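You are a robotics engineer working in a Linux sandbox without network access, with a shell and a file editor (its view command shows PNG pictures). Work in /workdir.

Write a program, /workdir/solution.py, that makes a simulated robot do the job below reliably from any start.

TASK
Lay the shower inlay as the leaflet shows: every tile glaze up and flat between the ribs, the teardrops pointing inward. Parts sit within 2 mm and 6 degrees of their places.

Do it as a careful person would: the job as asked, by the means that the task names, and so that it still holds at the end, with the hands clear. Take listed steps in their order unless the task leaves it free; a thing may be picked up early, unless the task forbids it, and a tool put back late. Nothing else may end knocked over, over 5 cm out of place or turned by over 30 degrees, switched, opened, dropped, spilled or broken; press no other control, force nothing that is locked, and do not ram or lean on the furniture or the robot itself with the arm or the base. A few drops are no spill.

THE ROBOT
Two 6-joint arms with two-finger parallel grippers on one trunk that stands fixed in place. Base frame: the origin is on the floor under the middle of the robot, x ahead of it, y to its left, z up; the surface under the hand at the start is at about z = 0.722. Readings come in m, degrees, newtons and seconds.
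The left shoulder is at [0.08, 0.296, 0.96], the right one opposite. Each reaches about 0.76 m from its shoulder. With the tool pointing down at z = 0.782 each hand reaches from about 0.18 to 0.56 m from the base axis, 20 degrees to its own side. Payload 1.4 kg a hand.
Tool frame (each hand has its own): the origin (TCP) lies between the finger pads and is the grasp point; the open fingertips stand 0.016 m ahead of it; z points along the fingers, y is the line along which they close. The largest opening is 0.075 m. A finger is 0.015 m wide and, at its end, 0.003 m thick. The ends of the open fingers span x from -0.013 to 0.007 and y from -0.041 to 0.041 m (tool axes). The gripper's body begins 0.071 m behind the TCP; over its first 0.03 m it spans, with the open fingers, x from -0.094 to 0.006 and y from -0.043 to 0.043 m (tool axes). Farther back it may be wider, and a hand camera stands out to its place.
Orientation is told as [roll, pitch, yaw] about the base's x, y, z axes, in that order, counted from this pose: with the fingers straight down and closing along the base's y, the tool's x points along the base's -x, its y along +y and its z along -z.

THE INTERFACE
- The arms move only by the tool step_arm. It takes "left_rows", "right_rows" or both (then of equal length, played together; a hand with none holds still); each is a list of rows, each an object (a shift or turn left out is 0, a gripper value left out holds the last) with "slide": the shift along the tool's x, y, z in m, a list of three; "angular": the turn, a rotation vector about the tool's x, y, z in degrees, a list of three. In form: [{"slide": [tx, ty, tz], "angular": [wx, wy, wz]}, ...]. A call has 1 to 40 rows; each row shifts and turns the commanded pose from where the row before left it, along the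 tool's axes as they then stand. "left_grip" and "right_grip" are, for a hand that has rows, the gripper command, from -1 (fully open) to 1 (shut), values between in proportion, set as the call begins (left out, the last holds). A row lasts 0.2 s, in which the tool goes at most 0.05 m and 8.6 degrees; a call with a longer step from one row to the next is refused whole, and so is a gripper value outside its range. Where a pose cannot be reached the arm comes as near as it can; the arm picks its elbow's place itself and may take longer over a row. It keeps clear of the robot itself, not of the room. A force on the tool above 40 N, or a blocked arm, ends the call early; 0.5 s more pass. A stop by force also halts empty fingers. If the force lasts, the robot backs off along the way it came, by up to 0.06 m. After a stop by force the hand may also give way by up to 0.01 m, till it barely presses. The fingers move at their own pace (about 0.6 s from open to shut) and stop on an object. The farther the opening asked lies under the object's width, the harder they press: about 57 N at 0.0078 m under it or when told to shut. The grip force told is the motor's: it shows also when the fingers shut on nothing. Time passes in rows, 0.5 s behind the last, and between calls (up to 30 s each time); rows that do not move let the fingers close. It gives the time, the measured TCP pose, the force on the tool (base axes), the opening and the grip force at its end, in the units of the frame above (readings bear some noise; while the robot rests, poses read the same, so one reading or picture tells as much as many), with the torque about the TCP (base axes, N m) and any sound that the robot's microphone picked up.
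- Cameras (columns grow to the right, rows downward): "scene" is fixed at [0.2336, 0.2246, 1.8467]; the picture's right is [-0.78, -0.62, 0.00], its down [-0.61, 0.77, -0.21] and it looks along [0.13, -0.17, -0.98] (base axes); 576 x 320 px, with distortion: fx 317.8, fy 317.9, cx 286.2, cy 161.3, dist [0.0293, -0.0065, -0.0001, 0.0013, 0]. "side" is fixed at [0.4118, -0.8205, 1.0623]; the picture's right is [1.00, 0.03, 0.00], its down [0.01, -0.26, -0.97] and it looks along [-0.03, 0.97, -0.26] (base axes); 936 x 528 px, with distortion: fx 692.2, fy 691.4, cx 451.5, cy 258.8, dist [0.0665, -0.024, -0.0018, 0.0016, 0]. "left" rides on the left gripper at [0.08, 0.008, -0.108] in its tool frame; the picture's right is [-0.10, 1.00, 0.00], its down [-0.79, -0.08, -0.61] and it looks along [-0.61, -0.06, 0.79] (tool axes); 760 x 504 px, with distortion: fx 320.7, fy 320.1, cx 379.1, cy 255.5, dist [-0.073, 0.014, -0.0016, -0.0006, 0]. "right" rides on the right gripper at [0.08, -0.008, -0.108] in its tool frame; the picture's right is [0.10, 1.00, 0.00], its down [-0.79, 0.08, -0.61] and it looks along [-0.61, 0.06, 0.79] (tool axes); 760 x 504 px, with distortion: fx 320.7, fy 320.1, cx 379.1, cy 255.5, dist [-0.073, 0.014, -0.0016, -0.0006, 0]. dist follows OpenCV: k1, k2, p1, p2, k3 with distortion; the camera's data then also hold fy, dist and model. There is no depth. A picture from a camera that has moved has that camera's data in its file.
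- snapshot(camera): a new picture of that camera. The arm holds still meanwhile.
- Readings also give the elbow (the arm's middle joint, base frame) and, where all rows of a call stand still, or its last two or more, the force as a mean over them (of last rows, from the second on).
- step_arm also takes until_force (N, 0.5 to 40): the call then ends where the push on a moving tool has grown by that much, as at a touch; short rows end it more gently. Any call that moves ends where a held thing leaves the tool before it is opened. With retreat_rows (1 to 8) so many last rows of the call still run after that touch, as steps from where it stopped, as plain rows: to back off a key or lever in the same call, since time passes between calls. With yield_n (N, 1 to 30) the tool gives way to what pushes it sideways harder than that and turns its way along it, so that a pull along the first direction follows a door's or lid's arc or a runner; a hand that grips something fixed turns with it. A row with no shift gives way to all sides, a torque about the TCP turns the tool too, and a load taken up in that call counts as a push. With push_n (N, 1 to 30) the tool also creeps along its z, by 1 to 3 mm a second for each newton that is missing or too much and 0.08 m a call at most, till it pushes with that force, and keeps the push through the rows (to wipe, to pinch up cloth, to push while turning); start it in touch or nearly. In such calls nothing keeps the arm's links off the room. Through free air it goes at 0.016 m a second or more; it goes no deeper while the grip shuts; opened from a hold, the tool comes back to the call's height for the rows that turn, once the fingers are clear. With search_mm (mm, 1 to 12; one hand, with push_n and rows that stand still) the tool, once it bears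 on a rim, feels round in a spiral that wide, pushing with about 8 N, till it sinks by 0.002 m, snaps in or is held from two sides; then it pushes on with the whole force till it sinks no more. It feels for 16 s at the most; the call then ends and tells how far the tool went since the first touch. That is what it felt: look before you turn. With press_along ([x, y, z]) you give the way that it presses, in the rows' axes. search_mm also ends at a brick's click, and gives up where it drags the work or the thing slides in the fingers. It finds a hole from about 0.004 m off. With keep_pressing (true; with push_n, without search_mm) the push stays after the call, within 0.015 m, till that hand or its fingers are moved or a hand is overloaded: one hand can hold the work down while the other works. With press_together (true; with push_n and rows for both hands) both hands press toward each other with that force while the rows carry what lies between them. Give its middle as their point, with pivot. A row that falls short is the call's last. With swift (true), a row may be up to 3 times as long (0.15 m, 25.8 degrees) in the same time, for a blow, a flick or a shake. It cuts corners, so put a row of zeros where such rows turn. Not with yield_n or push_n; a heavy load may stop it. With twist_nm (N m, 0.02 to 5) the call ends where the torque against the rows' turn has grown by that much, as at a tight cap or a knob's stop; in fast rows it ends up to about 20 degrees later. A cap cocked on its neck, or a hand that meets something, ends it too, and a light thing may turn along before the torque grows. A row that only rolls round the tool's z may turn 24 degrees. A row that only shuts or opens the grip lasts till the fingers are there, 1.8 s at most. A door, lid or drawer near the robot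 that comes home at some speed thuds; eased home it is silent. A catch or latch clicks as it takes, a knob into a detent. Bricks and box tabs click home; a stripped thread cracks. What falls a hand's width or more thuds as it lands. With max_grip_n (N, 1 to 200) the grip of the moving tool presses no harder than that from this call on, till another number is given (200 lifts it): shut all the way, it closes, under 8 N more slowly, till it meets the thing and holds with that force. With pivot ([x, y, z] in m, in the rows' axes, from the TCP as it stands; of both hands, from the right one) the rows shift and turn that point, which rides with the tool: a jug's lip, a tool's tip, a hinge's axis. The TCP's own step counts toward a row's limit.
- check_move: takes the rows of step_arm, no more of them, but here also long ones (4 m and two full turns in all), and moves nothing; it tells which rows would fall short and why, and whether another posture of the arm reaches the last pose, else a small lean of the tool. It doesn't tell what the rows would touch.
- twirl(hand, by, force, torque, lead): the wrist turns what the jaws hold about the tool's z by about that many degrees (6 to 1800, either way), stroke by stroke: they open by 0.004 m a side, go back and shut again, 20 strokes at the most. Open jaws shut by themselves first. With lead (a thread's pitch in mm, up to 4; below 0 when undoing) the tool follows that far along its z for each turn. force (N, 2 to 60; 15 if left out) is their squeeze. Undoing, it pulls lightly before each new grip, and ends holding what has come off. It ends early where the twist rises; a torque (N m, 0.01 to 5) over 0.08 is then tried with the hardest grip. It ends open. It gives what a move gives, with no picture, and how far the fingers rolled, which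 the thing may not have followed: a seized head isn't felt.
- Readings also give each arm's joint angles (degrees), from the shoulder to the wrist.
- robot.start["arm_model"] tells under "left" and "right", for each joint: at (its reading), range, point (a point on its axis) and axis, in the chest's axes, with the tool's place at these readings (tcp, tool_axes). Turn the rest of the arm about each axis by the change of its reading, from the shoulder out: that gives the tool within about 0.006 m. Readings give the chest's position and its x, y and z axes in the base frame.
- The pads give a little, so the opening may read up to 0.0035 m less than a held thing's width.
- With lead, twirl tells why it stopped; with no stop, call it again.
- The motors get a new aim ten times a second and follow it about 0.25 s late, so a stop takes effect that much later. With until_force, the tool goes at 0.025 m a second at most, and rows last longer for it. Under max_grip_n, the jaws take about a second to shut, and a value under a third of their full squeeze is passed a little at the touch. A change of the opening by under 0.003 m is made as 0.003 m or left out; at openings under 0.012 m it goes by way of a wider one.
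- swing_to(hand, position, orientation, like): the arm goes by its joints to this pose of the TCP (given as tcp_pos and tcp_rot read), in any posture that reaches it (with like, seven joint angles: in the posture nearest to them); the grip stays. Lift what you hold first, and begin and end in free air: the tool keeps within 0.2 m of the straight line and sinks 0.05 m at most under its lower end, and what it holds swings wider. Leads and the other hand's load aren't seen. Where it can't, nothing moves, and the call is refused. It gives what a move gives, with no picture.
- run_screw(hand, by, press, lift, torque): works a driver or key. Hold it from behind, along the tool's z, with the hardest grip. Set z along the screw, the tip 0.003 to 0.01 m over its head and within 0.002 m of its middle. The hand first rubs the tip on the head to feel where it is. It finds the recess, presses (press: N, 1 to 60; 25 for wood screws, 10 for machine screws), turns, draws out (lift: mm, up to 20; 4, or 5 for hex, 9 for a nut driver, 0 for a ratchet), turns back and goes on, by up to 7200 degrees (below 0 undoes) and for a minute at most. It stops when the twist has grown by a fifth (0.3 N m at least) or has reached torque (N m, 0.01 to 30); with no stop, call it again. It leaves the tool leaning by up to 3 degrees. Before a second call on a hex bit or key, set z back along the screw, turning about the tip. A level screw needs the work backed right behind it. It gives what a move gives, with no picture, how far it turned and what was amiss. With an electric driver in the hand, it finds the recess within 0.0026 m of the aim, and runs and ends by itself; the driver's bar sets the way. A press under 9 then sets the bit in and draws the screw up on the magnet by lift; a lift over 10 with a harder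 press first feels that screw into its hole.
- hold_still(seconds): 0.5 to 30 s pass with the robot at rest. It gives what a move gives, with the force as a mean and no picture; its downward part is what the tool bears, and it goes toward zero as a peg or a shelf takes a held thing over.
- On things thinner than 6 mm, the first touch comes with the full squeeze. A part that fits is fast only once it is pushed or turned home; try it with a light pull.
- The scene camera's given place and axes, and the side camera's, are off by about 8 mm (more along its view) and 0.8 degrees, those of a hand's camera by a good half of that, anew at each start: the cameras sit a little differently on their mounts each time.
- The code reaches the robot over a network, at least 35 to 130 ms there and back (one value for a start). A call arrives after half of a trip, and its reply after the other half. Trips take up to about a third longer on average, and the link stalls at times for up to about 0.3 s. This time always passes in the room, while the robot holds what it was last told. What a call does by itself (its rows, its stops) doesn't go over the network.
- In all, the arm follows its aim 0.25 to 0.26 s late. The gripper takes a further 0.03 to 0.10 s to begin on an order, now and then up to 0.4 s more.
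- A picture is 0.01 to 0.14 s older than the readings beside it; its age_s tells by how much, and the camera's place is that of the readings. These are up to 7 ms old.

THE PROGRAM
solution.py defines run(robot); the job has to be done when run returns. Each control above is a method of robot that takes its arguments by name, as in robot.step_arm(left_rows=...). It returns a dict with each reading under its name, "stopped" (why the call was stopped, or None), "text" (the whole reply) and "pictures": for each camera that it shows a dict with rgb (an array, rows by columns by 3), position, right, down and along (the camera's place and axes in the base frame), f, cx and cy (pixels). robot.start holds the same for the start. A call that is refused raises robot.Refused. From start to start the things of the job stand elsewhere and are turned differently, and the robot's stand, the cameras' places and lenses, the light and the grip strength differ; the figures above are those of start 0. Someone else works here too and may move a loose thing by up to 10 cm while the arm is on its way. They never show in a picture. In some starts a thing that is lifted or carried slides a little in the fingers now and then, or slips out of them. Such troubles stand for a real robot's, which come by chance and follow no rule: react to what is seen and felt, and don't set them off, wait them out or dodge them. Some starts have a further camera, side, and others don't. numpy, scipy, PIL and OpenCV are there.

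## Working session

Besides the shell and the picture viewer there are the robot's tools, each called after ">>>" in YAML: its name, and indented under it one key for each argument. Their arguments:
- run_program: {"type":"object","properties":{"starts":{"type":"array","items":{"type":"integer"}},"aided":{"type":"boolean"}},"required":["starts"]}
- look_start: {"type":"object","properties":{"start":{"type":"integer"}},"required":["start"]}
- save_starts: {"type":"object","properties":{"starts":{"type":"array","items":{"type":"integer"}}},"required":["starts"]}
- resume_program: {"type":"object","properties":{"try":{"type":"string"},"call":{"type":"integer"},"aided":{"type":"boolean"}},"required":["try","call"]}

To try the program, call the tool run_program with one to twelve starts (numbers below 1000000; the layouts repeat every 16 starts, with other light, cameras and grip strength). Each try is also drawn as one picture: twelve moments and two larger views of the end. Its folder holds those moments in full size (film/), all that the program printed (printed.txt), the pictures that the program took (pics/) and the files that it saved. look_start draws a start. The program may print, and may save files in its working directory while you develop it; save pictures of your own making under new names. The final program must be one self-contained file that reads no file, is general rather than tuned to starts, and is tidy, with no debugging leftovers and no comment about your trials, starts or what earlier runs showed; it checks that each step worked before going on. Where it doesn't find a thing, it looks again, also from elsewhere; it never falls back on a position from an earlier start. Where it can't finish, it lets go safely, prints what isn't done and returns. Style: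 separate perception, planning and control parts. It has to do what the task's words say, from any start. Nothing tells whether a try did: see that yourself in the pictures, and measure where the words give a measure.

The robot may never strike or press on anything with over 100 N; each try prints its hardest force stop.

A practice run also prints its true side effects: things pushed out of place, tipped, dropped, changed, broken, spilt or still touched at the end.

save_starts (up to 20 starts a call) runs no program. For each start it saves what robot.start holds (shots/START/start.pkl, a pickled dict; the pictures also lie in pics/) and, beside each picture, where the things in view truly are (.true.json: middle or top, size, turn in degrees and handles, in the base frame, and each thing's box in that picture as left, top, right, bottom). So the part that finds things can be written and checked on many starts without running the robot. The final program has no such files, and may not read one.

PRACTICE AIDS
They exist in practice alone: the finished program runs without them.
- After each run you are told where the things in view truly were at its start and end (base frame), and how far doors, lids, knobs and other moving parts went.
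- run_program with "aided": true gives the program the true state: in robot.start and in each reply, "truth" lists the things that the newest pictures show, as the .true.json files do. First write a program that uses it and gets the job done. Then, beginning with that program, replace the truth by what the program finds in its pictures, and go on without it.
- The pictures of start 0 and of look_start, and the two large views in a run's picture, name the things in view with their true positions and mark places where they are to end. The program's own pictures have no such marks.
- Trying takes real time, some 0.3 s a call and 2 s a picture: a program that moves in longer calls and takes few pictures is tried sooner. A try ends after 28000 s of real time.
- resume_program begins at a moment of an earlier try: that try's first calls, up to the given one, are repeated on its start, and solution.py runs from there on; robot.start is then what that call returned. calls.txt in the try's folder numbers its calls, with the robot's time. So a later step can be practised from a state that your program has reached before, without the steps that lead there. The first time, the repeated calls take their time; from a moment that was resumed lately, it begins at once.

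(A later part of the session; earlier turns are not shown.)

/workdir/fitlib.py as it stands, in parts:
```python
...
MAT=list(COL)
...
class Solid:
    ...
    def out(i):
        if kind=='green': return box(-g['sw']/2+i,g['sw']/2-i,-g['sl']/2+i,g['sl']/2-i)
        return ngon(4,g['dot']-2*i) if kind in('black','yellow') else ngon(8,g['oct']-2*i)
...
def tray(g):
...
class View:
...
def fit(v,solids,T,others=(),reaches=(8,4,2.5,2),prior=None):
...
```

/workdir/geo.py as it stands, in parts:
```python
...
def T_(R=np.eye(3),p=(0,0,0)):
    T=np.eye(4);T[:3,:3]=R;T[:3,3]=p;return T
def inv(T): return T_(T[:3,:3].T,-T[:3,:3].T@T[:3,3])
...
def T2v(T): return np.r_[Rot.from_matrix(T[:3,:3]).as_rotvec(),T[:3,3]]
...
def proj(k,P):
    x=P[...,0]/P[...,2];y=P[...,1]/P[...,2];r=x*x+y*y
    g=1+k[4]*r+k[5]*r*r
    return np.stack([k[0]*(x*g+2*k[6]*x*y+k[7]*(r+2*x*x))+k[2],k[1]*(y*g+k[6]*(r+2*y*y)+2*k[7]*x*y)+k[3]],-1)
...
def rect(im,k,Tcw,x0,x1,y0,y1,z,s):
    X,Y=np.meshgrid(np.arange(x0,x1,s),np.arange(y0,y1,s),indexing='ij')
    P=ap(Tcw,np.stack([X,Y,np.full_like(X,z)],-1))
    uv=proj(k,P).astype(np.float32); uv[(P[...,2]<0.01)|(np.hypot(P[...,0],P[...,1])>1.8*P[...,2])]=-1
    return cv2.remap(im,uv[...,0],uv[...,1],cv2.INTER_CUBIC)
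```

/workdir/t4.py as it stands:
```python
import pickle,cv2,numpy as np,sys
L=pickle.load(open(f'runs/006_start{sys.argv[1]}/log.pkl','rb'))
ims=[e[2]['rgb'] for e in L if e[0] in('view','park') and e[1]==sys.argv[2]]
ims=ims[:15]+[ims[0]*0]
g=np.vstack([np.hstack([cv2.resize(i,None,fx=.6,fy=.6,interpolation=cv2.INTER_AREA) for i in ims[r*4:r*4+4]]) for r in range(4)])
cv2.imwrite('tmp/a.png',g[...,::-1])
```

View /workdir/tmp/a.png

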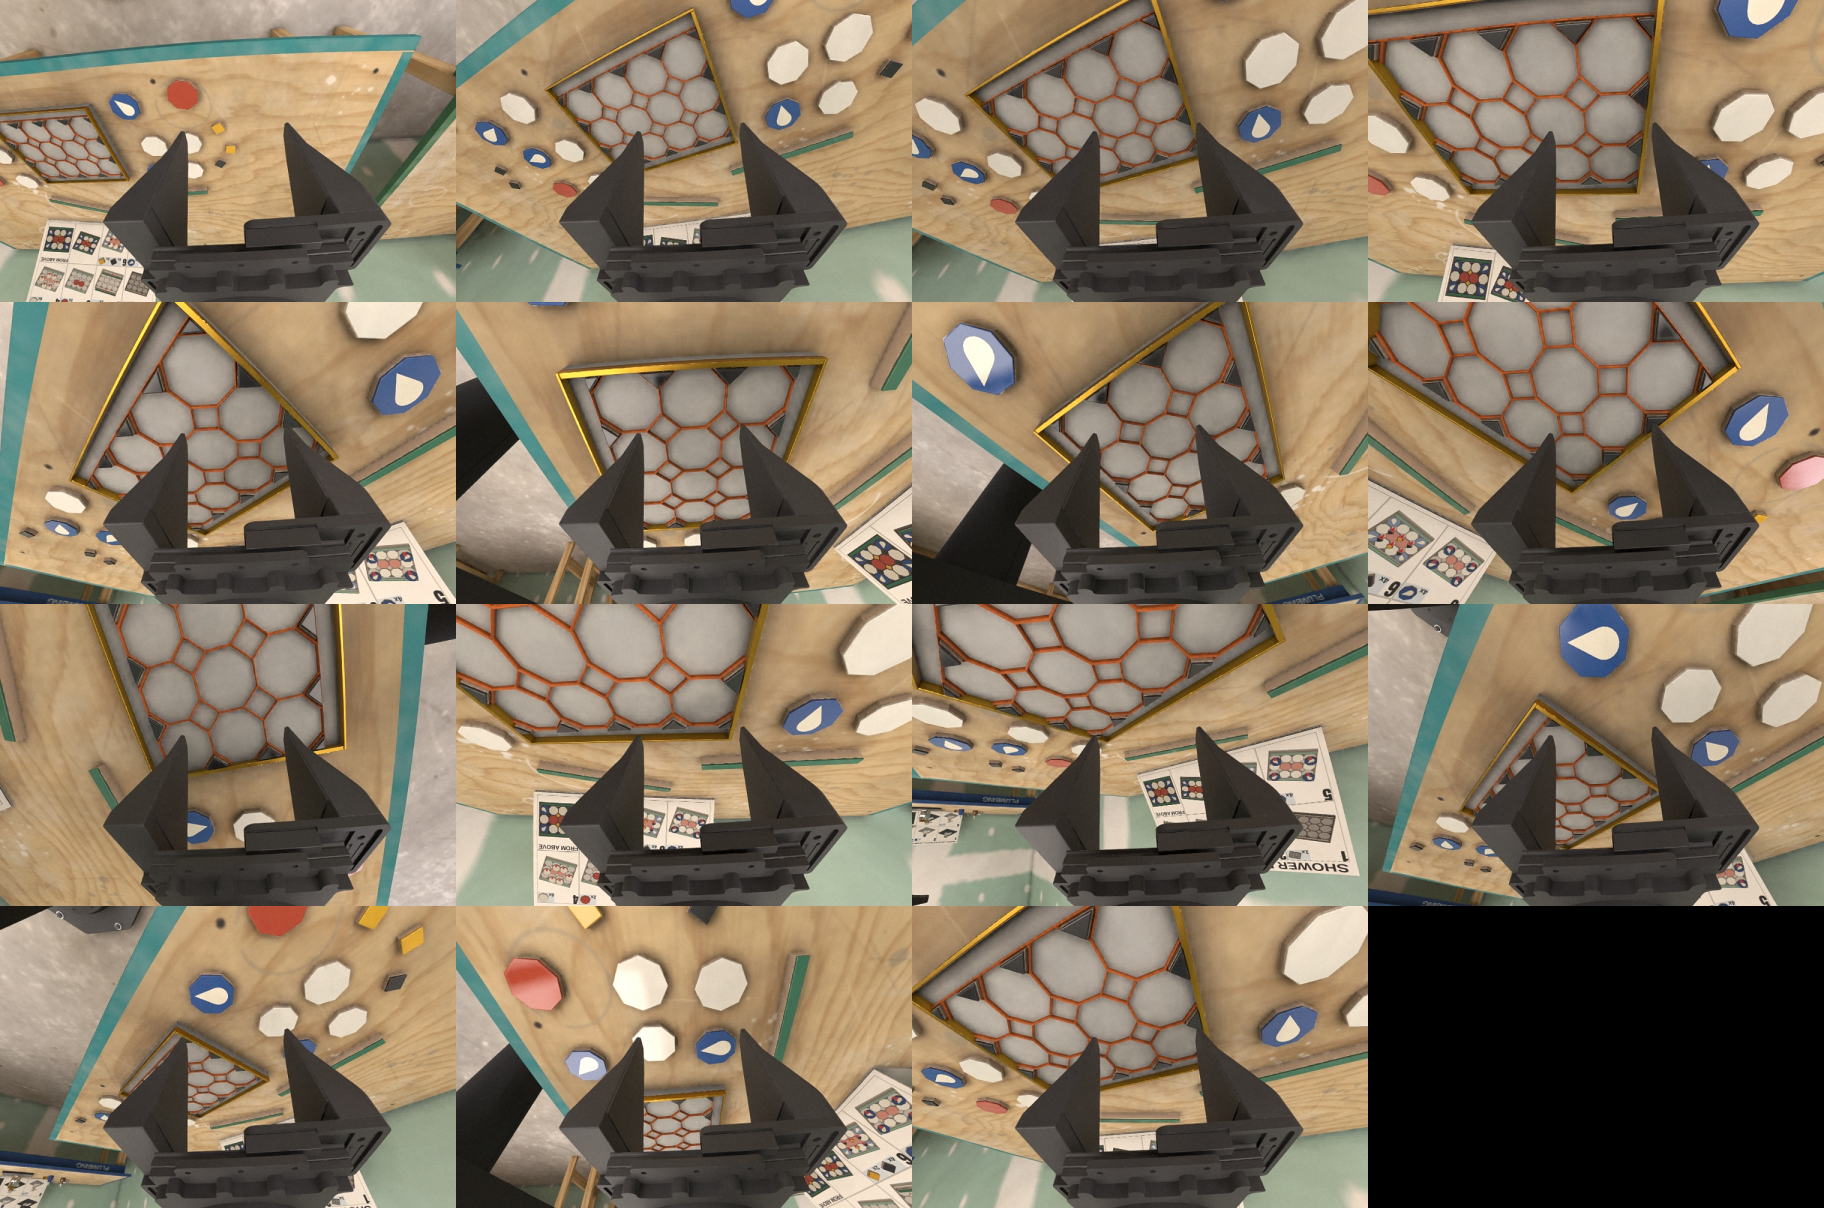

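```bash
cd /workdir && sed -i 's/^G=dict.*/G=dict(p=.057,rw=.00177,rh=.0026,rr=.00415,lr=.0855,fu=.1023,fv=.11507,fw=.0023,fh=.00945,bu=.1048,bv=.1178,bh=.0124,te=.0015,tr=.0143,th=.0095,ct=.001,ci=.0004,oct=.054,dot=.0214,sw=.0152,sl=.2275,sh=.0157,oh=.01,tc=.001)/' fitlib.py && cat > t5.py <<'E'
from fitlib import *
import sys,time
def blk(v):
    g=cv2.GaussianBlur(v.rgb.max(2),(0,0),1)<85
    g[:195]=0
    g=cv2.morphologyEx(g.astype(np.uint8),cv2.MORPH_OPEN,np.ones((5,5)))
    n,l=cv2.connectedComponents(g);m=(l==np.bincount(l[440:500,300:460].ravel())[1:].argmax()+1).astype(np.uint8); v.block=cv2.dilate(m,np.ones((11,11)))
TR=tray(G)
def template(yaw,sc,res):
    n=int(.17/res);im=np.zeros((2*n*4+4,2*n*4+4),np.float32)
    R=np.array([[np.cos(yaw),-np.sin(yaw)],[np.sin(yaw),np.cos(yaw)]])
    for s in TR:
        if MAT[s.mat] in('rib','brass'):
            q=(s.V[:,:2]@R.T*sc/res+n)*4+1.5
            cv2.fillConvexPoly(im,cv2.convexHull(np.round(q[:,::-1]).astype(np.int32)),1.)
    return cv2.GaussianBlur(cv2.resize(im,(2*n+1,2*n+1),interpolation=cv2.INTER_AREA),(0,0),1.)
TM={(y,s):template(np.radians(y),s,.002) for y in range(-20,21,4) for s in(.94,1,1.06)}
def detect(v):
    ch=np.hypot(v.lab[...,1]*1.5,v.lab[...,2]);ch[v.block>0]=0
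    r=rect(ch,v.k,inv(v.T),0.1,0.8,-.3,.45,.738,.001)
    r=cv2.morphologyEx(r,cv2.MORPH_TOPHAT,cv2.getStructuringElement(2,(11,11)))
    r=cv2.GaussianBlur(cv2.resize(np.minimum(r,25),None,fx=.5,fy=.5,interpolation=cv2.INTER_AREA),(0,0),1.)
    C=[]
    for (y,s),t in TM.items():
        m=cv2.matchTemplate(r,t-t.mean(),cv2.TM_CCORR)/np.linalg.norm(t-t.mean());i=np.unravel_index(m.argmax(),m.shape);n=len(t)//2
        C.append((m.max(),y,s,.1+(i[0]+n)*.002,-.3+(i[1]+n)*.002))
    C.sort(reverse=True)
    _,y,s,x,yy=C[0];c=v.T[:3,3];p=c+(np.array([x,yy,.738])-c)/s-[0,0,.003]
    return T_(Rot.from_euler('z',y,degrees=True).as_matrix(),p),C[0]
if __name__=='__main__':
  for st in sys.argv[1:]:
    L=pickle.load(open(f'runs/006_start{st}/log.pkl','rb'));out=[]
    for side in('left','right'):
        W=None
        for i,e in enumerate(L):
            if e[1]!=side or e[2] is None or e[0] in('park','grip'): continue
            v=View(e[2]);blk(v)
            if W is None:
                W,c=detect(v);print(st,side,c);T,S=fit(v,TR,inv(v.T)@W,reaches=(12,10,8,6,4,2.5,2));W0=v.T@T;Tf=T;Vf=v.T
            if e[0]=='view':
                R=[]
                for g in [W]+[T_(p=(dx,dy,0))@W for dx,dy in((0,0),(-.008,0),(.008,0),(0,.008),(0,-.008))][1:]+[None]:
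                    if g is None: g=detect(v)[0]
                    R.append(fit(v,TR,inv(v.T)@g,reaches=(14,12,10,8,6,4,2.5,2)))
                    if R[-1][1] and R[-1][1]['score']>.6: break
                T,S=max(R,key=lambda a:a[1]['score'] if a[1] else 0)
            else: T,S=fit(v,TR,inv(v.T)@W,reaches=(4,2.5,2))
            if S and S['score']>.5: W=v.T@T
            w=T2v(v.T@T)
            if e[0]=='view': print(i,len(R),round(S['score'],2),len(S['e']),np.degrees(w[:3]).round(1),(w[3:]*1e3).round(1))
            out.append(dict(i=i,tag=e[0],side=side,T=T,cam=v.T,k=v.k,r=e[3],cmd=T_(e[5],e[4]),S={k:S[k] for k in('B','q','nn','w','e','score','mi','mo')}))
    pickle.dump(out,open(f'tmp/fit{st}.pkl','wb'))
E
export OMP_NUM_THREADS=1; (python t5.py 1 2 3 > tmp/o1 &  python t5.py 5 12 29 > tmp/o2; wait); cat tmp/o1 | head -62; awk '$3<0.55' tmp/o1 tmp/o2 | grep -v '(' ; grep '(' tmp/o2
```

```text
1 left (np.float32(489.89563), -4, 0.94, np.float64(0.486), np.float64(0.06))
2 1 0.91 1320 [ 2.3  3.2 -2.2] [490.8  55.9 727.2]
3 1 0.92 1652 [ 2.3  3.1 -2.2] [495.2  52.8 729.3]
4 1 0.95 2080 [ 2.3  3.2 -2.1] [495.8  50.5 728.9]
5 1 0.83 1800 [ 2.4  2.9 -2.5] [500.3  48.3 730.6]
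6 1 0.87 1626 [ 2.4  2.8 -2.5] [504.1  45.5 730.2]
7 1 0.86 1682 [ 2.4  2.8 -2.5] [503.4  43.3 728.7]
8 2 0.93 1904 [ 2.1  3.3 -2.1] [491.   47.2 728.4]
9 1 0.96 1563 [ 1.7  3.1 -2.1] [489.3  40.4 727.2]
10 1 0.95 1703 [ 2.9  2.9 -1.9] [496.7  51.1 727. ]
11 1 0.97 1748 [ 2.6  2.2 -1.6] [504.1  49.3 726.1]
12 1 0.86 914 [ 2.2  3.2 -2.2] [496.2  49.5 724. ]
13 1 0.94 640 [ 1.9  3.5 -2.1] [488.5  45.6 714.9]
14 1 0.96 406 [ 1.8  3.7 -2.2] [491.7  47.  726.2]
15 1 0.94 1870 [ 2.7  2.8 -1.8] [498.7  51.9 726.5]
1 right (np.float32(366.21307), 4, 1, np.float64(0.5), np.float64(0.057999999999999996))
69 1 0.76 1151 [ 0.7 -1.4  4.6] [500.3  57.  738.3]
70 1 0.86 1312 [ 0.8 -1.6  4.6] [500.   56.5 737.8]
71 1 0.87 1621 [ 0.8 -1.8  4.5] [500.5  53.7 738.1]
72 1 0.71 1154 [ 0.9 -1.6  4.7] [497.4  58.9 739. ]
73 1 0.7 1748 [ 0.9 -1.7  4.7] [495.9  59.9 739.9]
74 1 0.78 1862 [ 0.8 -1.6  4.8] [494.2  59.4 739.8]
75 1 0.71 1530 [ 0.7 -1.6  4.5] [500.   57.6 738.9]
76 1 0.73 1615 [ 0.7 -1.6  4.4] [500.7  57.8 738.6]
77 1 0.92 1781 [-0.5 -2.1  3.9] [503.8  47.3 739.2]
78 1 0.86 1757 [-0.2 -3.3  3.8] [506.7  52.5 741.9]
79 1 0.8 911 [ 0.7 -1.9  4.5] [497.9  55.5 738.1]
80 1 0.8 759 [ 0.1 -2.3  4.3] [495.8  57.8 739.4]
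81 1 0.74 473 [-0.3 -1.8  4.6] [486.8  46.7 732.9]
82 3 0.87 1636 [ 0.2 -2.   4.2] [502.5  53.2 738.7]
2 left (np.float32(422.07928), -4, 1, np.float64(0.388), np.float64(0.09600000000000003))
2 1 0.9 1714 [ 0.6  2.8 -2.5] [387.1  97.6 741.8]
3 1 0.87 1931 [ 0.5  2.6 -2.4] [389.6  96.3 741.3]
4 1 0.92 2015 [ 0.5  2.5 -2.3] [390.9  94.3 741.2]
5 1 0.81 1984 [ 0.6  2.6 -2.8] [393.1  95.3 741.2]
6 1 0.84 1722 [ 0.8  2.7 -2.7] [397.5  96.3 740. ]
7 1 0.84 1867 [ 0.9  2.7 -2.8] [399.1  95.  738.9]
8 1 0.95 1840 [ 0.4  2.5 -2.3] [390.7  89.5 740.5]
9 1 0.96 1530 [ 0.1  1.7 -1.9] [394.8  86.5 741.2]
10 2 0.93 1591 [ 1.3  2.3 -2.6] [389.4  95.4 736.6]
11 1 0.98 1718 [ 1.1  1.6 -2.5] [394.9  99.8 734.7]
12 1 0.88 1020 [ 0.6  2.9 -2.3] [390.   95.  736.8]
13 1 0.9 693 [ 0.2  2.5 -2.6] [382.9  89.5 732.8]
14 1 0.93 550 [ 0.3  2.9 -2.5] [387.2  97.  741.2]
15 1 0.9 1820 [ 0.9  2.4 -2.4] [391.6  96.6 737.7]
2 right (np.float32(438.3531), 0, 1, np.float64(0.4), np.float64(0.07))
69 1 0.86 1595 [-2.4  4.1 -1.2] [401.   70.4 732.9]
70 1 0.9 1803 [-2.4  4.  -1.2] [404.6  74.7 734.1]
71 1 0.85 2020 [-2.3  4.1 -1.3] [408.3  76.9 734.8]
72 1 0.89 1925 [-2.4  4.  -1. ] [405.4  81.5 736.3]
73 1 0.92 1716 [-2.7  3.8 -1. ] [401.7  81.6 735.9]
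74 1 0.84 1939 [-2.7  3.8 -0.9] [398.1  79.1 735.8]
75 6 0.93 1803 [-7.8  8.2 -1.2] [378.5  50.3 712.6]
76 6 0.92 1931 [-5.3  6.2 -1.2] [391.8  65.3 724. ]
77 6 0.11 1926 [ 6.  -4.   0.7] [468.   76.2 730. ]
78 6 0.64 1828 [-1.8  4.  -0.8] [404.2 139.9 736.2]
79 1 0.63 959 [-2.4  4.  -1.2] [406.9 136.1 729.2]
80 1 0.62 752 [-2.3  4.2 -1.2] [404.8 132.6 718.1]
81 6 0.85 720 [-1.9  4.7 -1.1] [397.5  85.2 732.1]
82 1 0.92 2084 [-2.3  3.8 -1.3] [408.1  79.  735.9]
3 left (np.float32(456.85446), 0, 1, np.float64(0.33999999999999997), np.float64(-0.010000000000000009))
2 1 0.85 1657 [-0.7  2.7 -0.9] [341.3  -9.6 734.6]
77 6 0.11 1926 [ 6.  -4.   0.7] [468.   76.2 730. ]
5 left (np.float32(487.25687), 0, 1.06, np.float64(0.44800000000000006), np.float64(-0.019999999999999962))
5 right (np.float32(371.86816), 0, 1, np.float64(0.45999999999999996), np.float64(-0.008000000000000007))
12 left (np.float32(433.15103), -4, 1, np.float64(0.35), np.float64(-0.07199999999999998))
12 right (np.float32(478.15814), 0, 1, np.float64(0.34199999999999997), np.float64(-0.06999999999999998))
29 left (np.float32(390.96805), 0, 1, np.float64(0.476), np.float64(-0.0020000000000000018))
29 right (np.float32(368.9937), 0, 1, np.float64(0.496), np.float64(-0.006000000000000005))
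```

```bash
cd /workdir && grep -n -E "SHORT|^view" runs/006_start2/printed.txt | sed -n 15,34p | cut -c1-260; grep -c SHORT runs/006*/printed.txt; python t4.py 2 right
```

```text
71:view t 91.4 cmd [0.3482 0.0252 0.9   ] [ 0.  0. 20.] err mm [1.  1.6 3. ] rot [0.03 0.22 0.1 ] F [-2.9, -3.4, -1.1] w 0.075 stop None q [45.9, 50.6, 0.0, 49.6, 79.9, 89.9, 25.8]
72:view t 92.6 cmd [0.3621 0.0396 0.84  ] [ 0.  0. 20.] err mm [0.7 0.3 1.1] rot [ 0.09  0.03 -0.2 ] F [1.8, 1.4, 0.7] w 0.075 stop None q [45.8, 57.5, 0.0, 50.9, 71.6, 89.9, 26.0]
73:view t 94.0 cmd [0.3754 0.0546 0.79  ] [0. 0. 0.] err mm [ 0.2 -0.5  2.1] rot [0.1 0.1 0.1] F [-1.1, -0.7, 0.1] w 0.075 stop None q [44.5, 63.5, 0.0, 50.6, 65.9, 89.9, 44.4]
74:view t 95.8 cmd [0.3703 0.0456 0.79  ] [ 0.  0. 45.] err mm [ 0.8 -0.3 -0.4] rot [ 0.14  0.14 -0.3 ] F [3.1, 3.4, -1.3] w 0.075 stop None q [47.7, 65.1, 0.0, 48.0, 66.8, 89.8, 2.9]
75:view t 97.6 cmd [0.3787 0.0515 0.79  ] [ 0.  0. 90.] err mm [ 0.5 -0.4 -1. ] rot [ 0.   0.2 -0.2] F [-2.5, -2.0, 0.8] w 0.075 stop None q [51.0, 65.2, 0.0, 48.0, 66.9, 89.9, -38.8]
76:view t 99.1 cmd [0.3856 0.0588 0.8   ] [  0.   0. 120.] err mm [ 0.1 -0.6 -0.2] rot [-0.1   0.17 -0.3 ] F [2.7, 1.9, -1.9] w 0.075 stop None q [52.5, 61.5, 0.0, 52.8, 65.9, 89.9, -67.2]
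77:SHORT None ['right hand out of reach, approached as far as the arm can: row 8 (row 8: joint 4 at its end (1 is at the shoulder); short by 0.003 m and 8.0 degrees)']
78:view t 101.3 cmd [0.3845 0.0585 0.7929] [ 0.4  1.2 65.2] err mm [0. 0. 0.] rot [0. 0. 0.] F [0.6, 2.3, -0.5] w 0.075 stop None q [49.3, 79.7, 0.0, 18.3, 83.2, 90.0, -15.9]
79:SHORT None ["right hand out of reach, approached as far as the arm can: row 1 (row 1: the arm can't take that pose from this posture; short by 0.002 m and 6.0 degrees)"]
80:view t 102.2 cmd [0.3891 0.0639 0.7989] [ 0.1 -0.9 63.4] err mm [0. 0. 0.] rot [0. 0. 0.] F [0.1, 0.6, 1.4] w 0.075 stop None q [49.1, 79.2, 0.0, 17.7, 82.3, 89.7, -14.3]
81:view t 104.6 cmd [0.4403 0.068  0.79  ] [  0. -20.   0.] err mm [-6.4 -3.9 -4.2] rot [-0.76  1.4   0.34] F [-1.7, -1.8, -0.6] w 0.075 stop None q [45.3, 61.9, 0.0, 54.3, 50.9, 103.5, 43.3]
82:view t 106.7 cmd [0.4538 0.1327 0.81  ] [  0. -30.  45.] err mm [-0.5 -2.2 -2. ] rot [-0.55  0.3  -0.6 ] F [-3.8, -3.4, 0.2] w 0.075 stop None q [47.9, 62.8, 0.0, 50.5, 37.4, 91.8, 2.9]
83:view t 108.7 cmd [0.3538 0.0027 0.8   ] [ 0.  0. 45.] err mm [-0.6 -0.8 -1.8] rot [-0.56  0.28 -0.3 ] F [2.9, 2.5, -0.9] w 0.075 stop None q [45.8, 52.4, 0.0, 70.7, 57.5, 90.2, 1.0]
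84:view t 110.2 cmd [ 0.3038 -0.0673  0.85  ] [  0. -10.  45.] err mm [-1.2 -0.4 -1.7] rot [-0.35  0.5  -0.48] F [2.2, 0.1, 0.1] w 0.075 stop None q [43.8, 21.1, 0.0, 109.5, 40.0, 89.8, -0.8]
85:view t 112.0 cmd [ 0.4538 -0.1173  0.83  ] [ 0.  0. 90.] err mm [-3.1 -2.1 -1.1] rot [-0.5  0.4 -0.6] F [-2.9, -0.2, 0.5] w 0.075 stop None q [30.0, 46.6, 0.0, 73.8, 60.2, 90.2, -59.4]
86:view t 114.5 cmd [0.3971 0.0752 0.79  ] [  0. -10.  20.] err mm [-1.8 -1.5 -1.3] rot [-0.51  0.24 -0.17] F [-1.0, -1.6, 0.0] w 0.075 stop None q [47.4, 63.8, 0.0, 49.8, 58.0, 94.7, 27.1]
runs/006_start1/printed.txt:2
runs/006_start12/printed.txt:0
runs/006_start2/printed.txt:2
runs/006_start29/printed.txt:4
runs/006_start3/printed.txt:0
runs/006_start5/printed.txt:0
```

View /workdir/tmp/a.png

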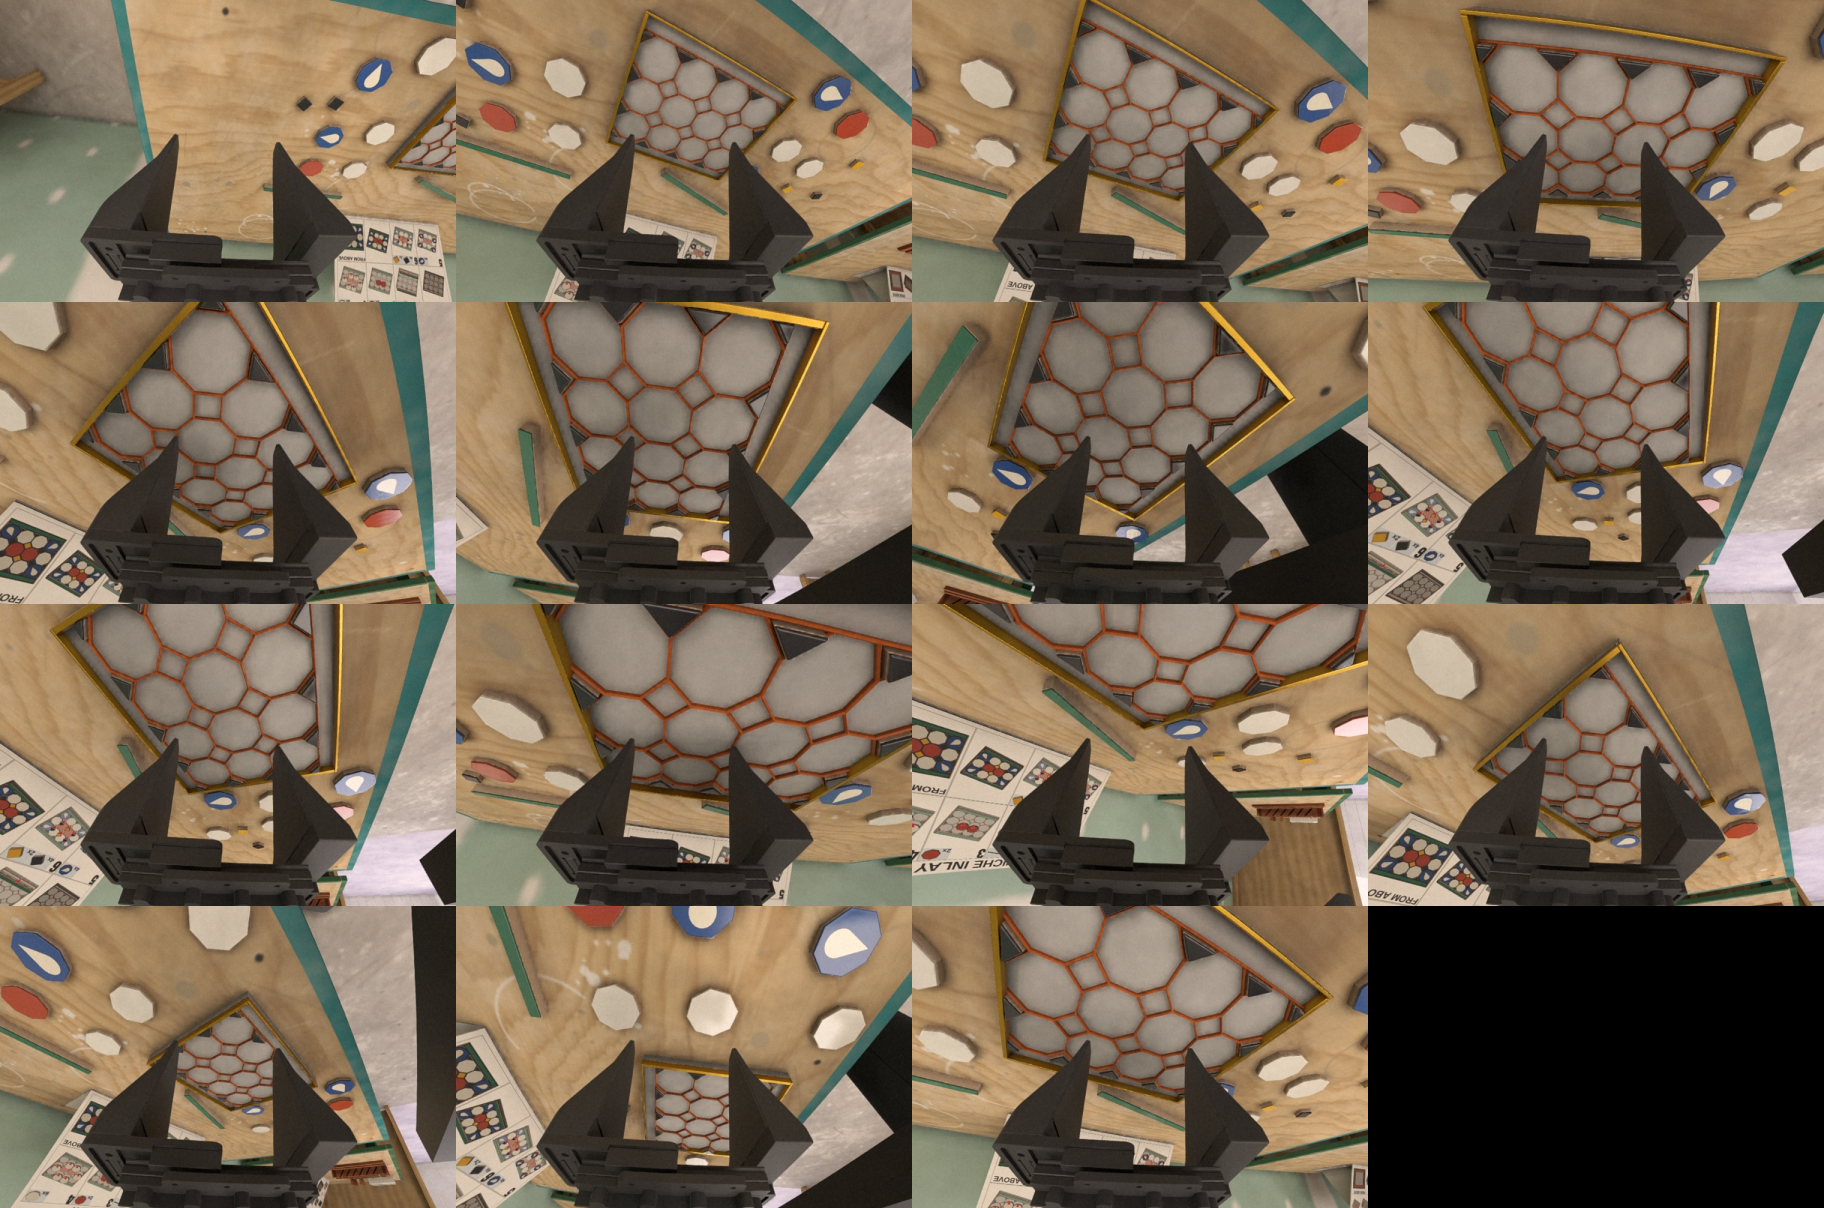

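```bash
cd /workdir && python - <<'E'
import pickle,numpy as np
s=pickle.load(open('shots/0/start.pkl','rb'))
m=s['arm_model']['left']
for k,v in m.items(): print(k,v)
print([k for k in s])
E
cat > t6.py <<'E'
from t5 import *
def bundle(F,k0,free=(0,1,2,3,4,5,6,7)):
    k=k0.copy();Ts=[f['T'] for f in F]
    for it in range(5):
        Hk=np.diag([1e-3]*4+[1]*4);gk=np.zeros(8);st=[];E=[]
        for f,T in zip(F,Ts):
            S=f['S'];P=ap(T,S['B']);uv=proj(k,P);n=S['nn'];e=((S['q']-uv)*n).sum(1);W=S['w']/(1+(e/.35)**2)*(S['mi']==2)
            Jp=np.stack([((proj(k,P+np.eye(3)[a]*1e-6)-uv)*n).sum(1)*1e6 for a in range(3)],1)
            J=np.c_[np.cross(P,Jp),Jp];Jk=np.stack([((proj(k+np.eye(8)[a]*1e-4,P)-uv)*n).sum(1)*1e4*(a in free) for a in range(8)],1)
            Hi=np.linalg.inv(J.T@(J*W[:,None]));C=J.T@(Jk*W[:,None]);g=J.T@(W*e)
            Hk=Hk+Jk.T@(Jk*W[:,None])-C.T@Hi@C;gk+=Jk.T@(W*e)-C.T@Hi@g;st.append((Hi,C,g));E.append(e[S['mi']==2])
        dk=np.linalg.solve(Hk,gk);k+=dk
        Ts=[v2T(Hi@(g-C@dk))@T for T,(Hi,C,g) in zip(Ts,st)]
    return k,Ts,np.median(np.abs(np.concatenate(E)))
if __name__=='__main__':
  np.set_printoptions(suppress=True,linewidth=150)
  for st in (1,2,3,5,12,29):
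    A=pickle.load(open(f'tmp/fit{st}.pkl','rb'))
    for side in('left','right'):
        F=[f for f in A if f['side']==side and f['tag']=='view' and f['S']['score']>.66]
        k,Ts,e=bundle(F,F[0]['k']);print(st,side,len(F),F[0]['k'].round(3),(k-F[0]['k']).round(4),e.round(3),bundle(F,F[0]['k'],())[2].round(3),bundle(F,F[0]['k'],(0,1,2,3))[2].round(3))
E
OMP_NUM_THREADS=1 python t6.py
```

```text
at [10.12, 5.19, 0.0, 100.34, 74.56, 90.11, 9.97]
range [[-148.0, 173.0], [-88.0, 118.0], [0.0, 0.0], [2.0, 175.0], [-88.0, 88.0], [2.0, 178.0], [-118.0, 118.0]]
point [[0.06, 0.3, -0.0409], [0.0797, 0.2965, 0.0], [0.0797, 0.2965, 0.0], [0.1032, 0.2923, 0.2629], [0.3514, 0.2479, 0.2551], [0.3902, 0.241, 0.1811], [0.3512, 0.2481, 0.1458]]
axis [[0.0, 0.0, -1.0], [0.1758, 0.9844, 0.0], [0.0, 0.0, 0.0], [0.1758, 0.9844, 0.0], [0.1758, 0.9844, 0.0], [0.9844, -0.1758, -0.0015], [0.0012, -0.0022, 1.0]]
slides [False, False, False, False, False, False, False]
tcp [0.3071, 0.2485, 0.0149]
tool_axes [[-1.0, 0.0027, 0.0012], [0.0027, 1.0, 0.0022], [-0.0012, 0.0022, -1.0]]
['stopped', 'text', 't', 'left_tcp_pos', 'left_tcp_rot', 'left_force', 'left_torque', 'left_gripper_width', 'left_finger_force', 'left_joint angles', 'left_elbow', 'right_tcp_pos', 'right_tcp_rot', 'right_force', 'right_torque', 'right_gripper_width', 'right_finger_force', 'right_joint angles', 'right_elbow', 'chest position', 'chest axes', 'pictures', 'arm_model']
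1 left 14 [320.7   320.1   379.1   255.5    -0.073   0.014  -0.002  -0.001] [-1.9898  0.7227  0.8542 -6.2489  0.0021 -0.0004  0.0012  0.001 ] 0.094 0.099 0.094
1 right 14 [320.7   320.1   379.1   255.5    -0.073   0.014  -0.002  -0.001] [ 6.3998 -5.4003 -0.8319 20.1825  0.0002 -0.002  -0.0027 -0.    ] 0.144 0.18 0.156
2 left 14 [320.7   320.1   379.1   255.5    -0.073   0.014  -0.002  -0.001] [ 2.7154  1.2305  0.1083  4.0106  0.0006 -0.0002 -0.      0.0004] 0.117 0.122 0.117
2 right 10 [320.7   320.1   379.1   255.5    -0.073   0.014  -0.002  -0.001] [ 1.3942 -0.9003 -0.4007  3.5657  0.0003 -0.0005 -0.0002  0.0001] 0.107 0.114 0.107
3 left 14 [320.7   320.1   379.1   255.5    -0.073   0.014  -0.002  -0.001] [ 2.7114  0.8637  0.081   4.4417 -0.0009  0.0002 -0.0004  0.0002] 0.108 0.115 0.11
3 right 14 [320.7   320.1   379.1   255.5    -0.073   0.014  -0.002  -0.001] [ 2.6712  0.4111 -0.4431  5.3608  0.0003 -0.0009 -0.0001  0.0001] 0.144 0.15 0.145
5 left 14 [320.7   320.1   379.1   255.5    -0.073   0.014  -0.002  -0.001] [-2.9451 -0.1653  1.3868 -7.0824  0.0015 -0.0002  0.0012  0.0012] 0.097 0.101 0.097
5 right 14 [320.7   320.1   379.1   255.5    -0.073   0.014  -0.002  -0.001] [-0.1146  0.0495 -0.5803 -1.0525 -0.0001  0.0001  0.0002 -0.    ] 0.092 0.094 0.091
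12 left 14 [320.7   320.1   379.1   255.5    -0.073   0.014  -0.002  -0.001] [-1.2087  0.6363  0.8803 -4.4456  0.0013 -0.0003  0.0008  0.0008] 0.096 0.098 0.095
12 right 14 [320.7   320.1   379.1   255.5    -0.073   0.014  -0.002  -0.001] [ 5.7024  0.5756 -0.6385 12.1361 -0.0007 -0.0006 -0.001   0.0001] 0.157 0.17 0.16
29 left 13 [320.7   320.1   379.1   255.5    -0.073   0.014  -0.002  -0.001] [-1.1244  1.0102  0.3758 -4.7808  0.0007 -0.0002  0.0006  0.0005] 0.092 0.096 0.092
29 right 12 [320.7   320.1   379.1   255.5    -0.073   0.014  -0.002  -0.001] [ 6.055  -3.6973 -0.2657 17.9206 -0.0001 -0.0011 -0.002   0.0002] 0.162 0.184 0.17
```

```bash
cd /workdir && cat > t7.py <<'E'
from t6 import *
import matplotlib
E
python -c "import matplotlib; print(matplotlib.__version__)"; cat > t7.py <<'E'
from t6 import *
np.set_printoptions(suppress=True,linewidth=150)
rows=[]
for st,side in ((1,'right'),(29,'right'),(5,'left')):
    A=pickle.load(open(f'tmp/fit{st}.pkl','rb'))
    F=[f for f in A if f['side']==side and f['tag']=='view' and f['S']['score']>.66]
    row=[]
    for free in((),(0,1,2,3,4,5,6,7)):
        k,Ts,e=bundle(F,F[0]['k'],free)
        U=[];N=[];E=[]
        for f,T in zip(F,Ts):
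            S=f['S'];uv=proj(k,ap(T,S['B']));e=((S['q']-uv)*S['nn']).sum(1);m=(S['mi']==2)&(abs(e)<1.2)&(S['w']>.5);U.append(uv[m]);N.append(S['nn'][m]);E.append(e[m])
        U,N,E=map(np.concatenate,(U,N,E));im=np.full((504,760,3),255,np.uint8);print(st,side,'bias',np.median(E))
        for x in range(20,760,40):
            for y in range(20,504,40):
                m=(abs(U-[x,y])<20).all(1)
                if m.sum()>25:
                    d=np.linalg.solve(N[m].T@N[m]+np.eye(2),N[m].T@(E[m]-np.median(E)));cv2.circle(im,(x,y),2,(0,0,255),-1);cv2.line(im,(x,y),tuple((np.array([x,y])+d*80).astype(int).tolist()),(0,0,0),2)
        row.append(im[:420])
    rows.append(np.hstack(row))
cv2.imwrite('tmp/a.png',np.vstack(rows))
E
OMP_NUM_THREADS=1 python t7.py; cat runs/006_start1/pics/*right.json | head -c 1200
```

```text
1 right bias -0.09686691329311656
1 right bias -0.007541438727153068
29 right bias -0.07957268359936721
29 right bias -0.01254579413352495
5 left bias 0.05765872779008216
5 left bias 0.02982342728750187
{"position": [0.2186, -0.1583, 1.1228], "right": [-0.1, 0.995, 0.0064], "down": [0.788, 0.0753, 0.611], "along": [0.6075, 0.0661, -0.7916], "f": 320.7, "cx": 379.1, "cy": 255.5, "fy": 320.1, "dist": [-0.073, 0.014, -0.0016, -0.0006, 0], "model": "radial", "age_s": 0.031}{"position": [0.2507, -0.4264, 1.0572], "right": [-0.0986, 0.9952, -0.001], "down": [0.7901, 0.0789, 0.6078], "along": [0.6049, 0.0591, -0.7941], "f": 320.7, "cx": 379.1, "cy": 255.5, "fy": 320.1, "dist": [-0.073, 0.014, -0.0016, -0.0006, 0], "model": "radial", "age_s": 0.051}{"position": [0.3282, -0.0713, 1.0074], "right": [-0.4336, 0.9011, 0.0016], "down": [0.7145, 0.3426, 0.61], "along": [0.5492, 0.2655, -0.7924], "f": 320.7, "cx": 379.1, "cy": 255.5, "fy": 320.1, "dist": [-0.073, 0.014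, -0.0016, -0.0006, 0], "model": "radial", "age_s": 0.036}{"position": [0.3452, -0.0584, 0.9495], "right": [-0.4333, 0.9013, 0.002], "down": [0.7143, 0.3421, 0.6105], "along": [0.5495, 0.266, -0.792], "f": 320.7, "cx": 379.1, "cy": 255.5, "fy": 320.1, "dist": [-0.073, 0.014, -0.0016, -0.0006, 0], "model": "radial", "age_s": 0.019}{"position": [0.3527, -0.0184, 0.8986], "right": [-0.102, 0.9948, 0.0035], "down": [0.7859, 0.0784, 0.6Traceback (most recent call last):
  File "<string>", line 1, in <module>
    import matplotlib; print(matplotlib.__version__)
    ^^^^^^^^^^^^^^^^^
ModuleNotFoundError: No module named 'matplotlib'
```

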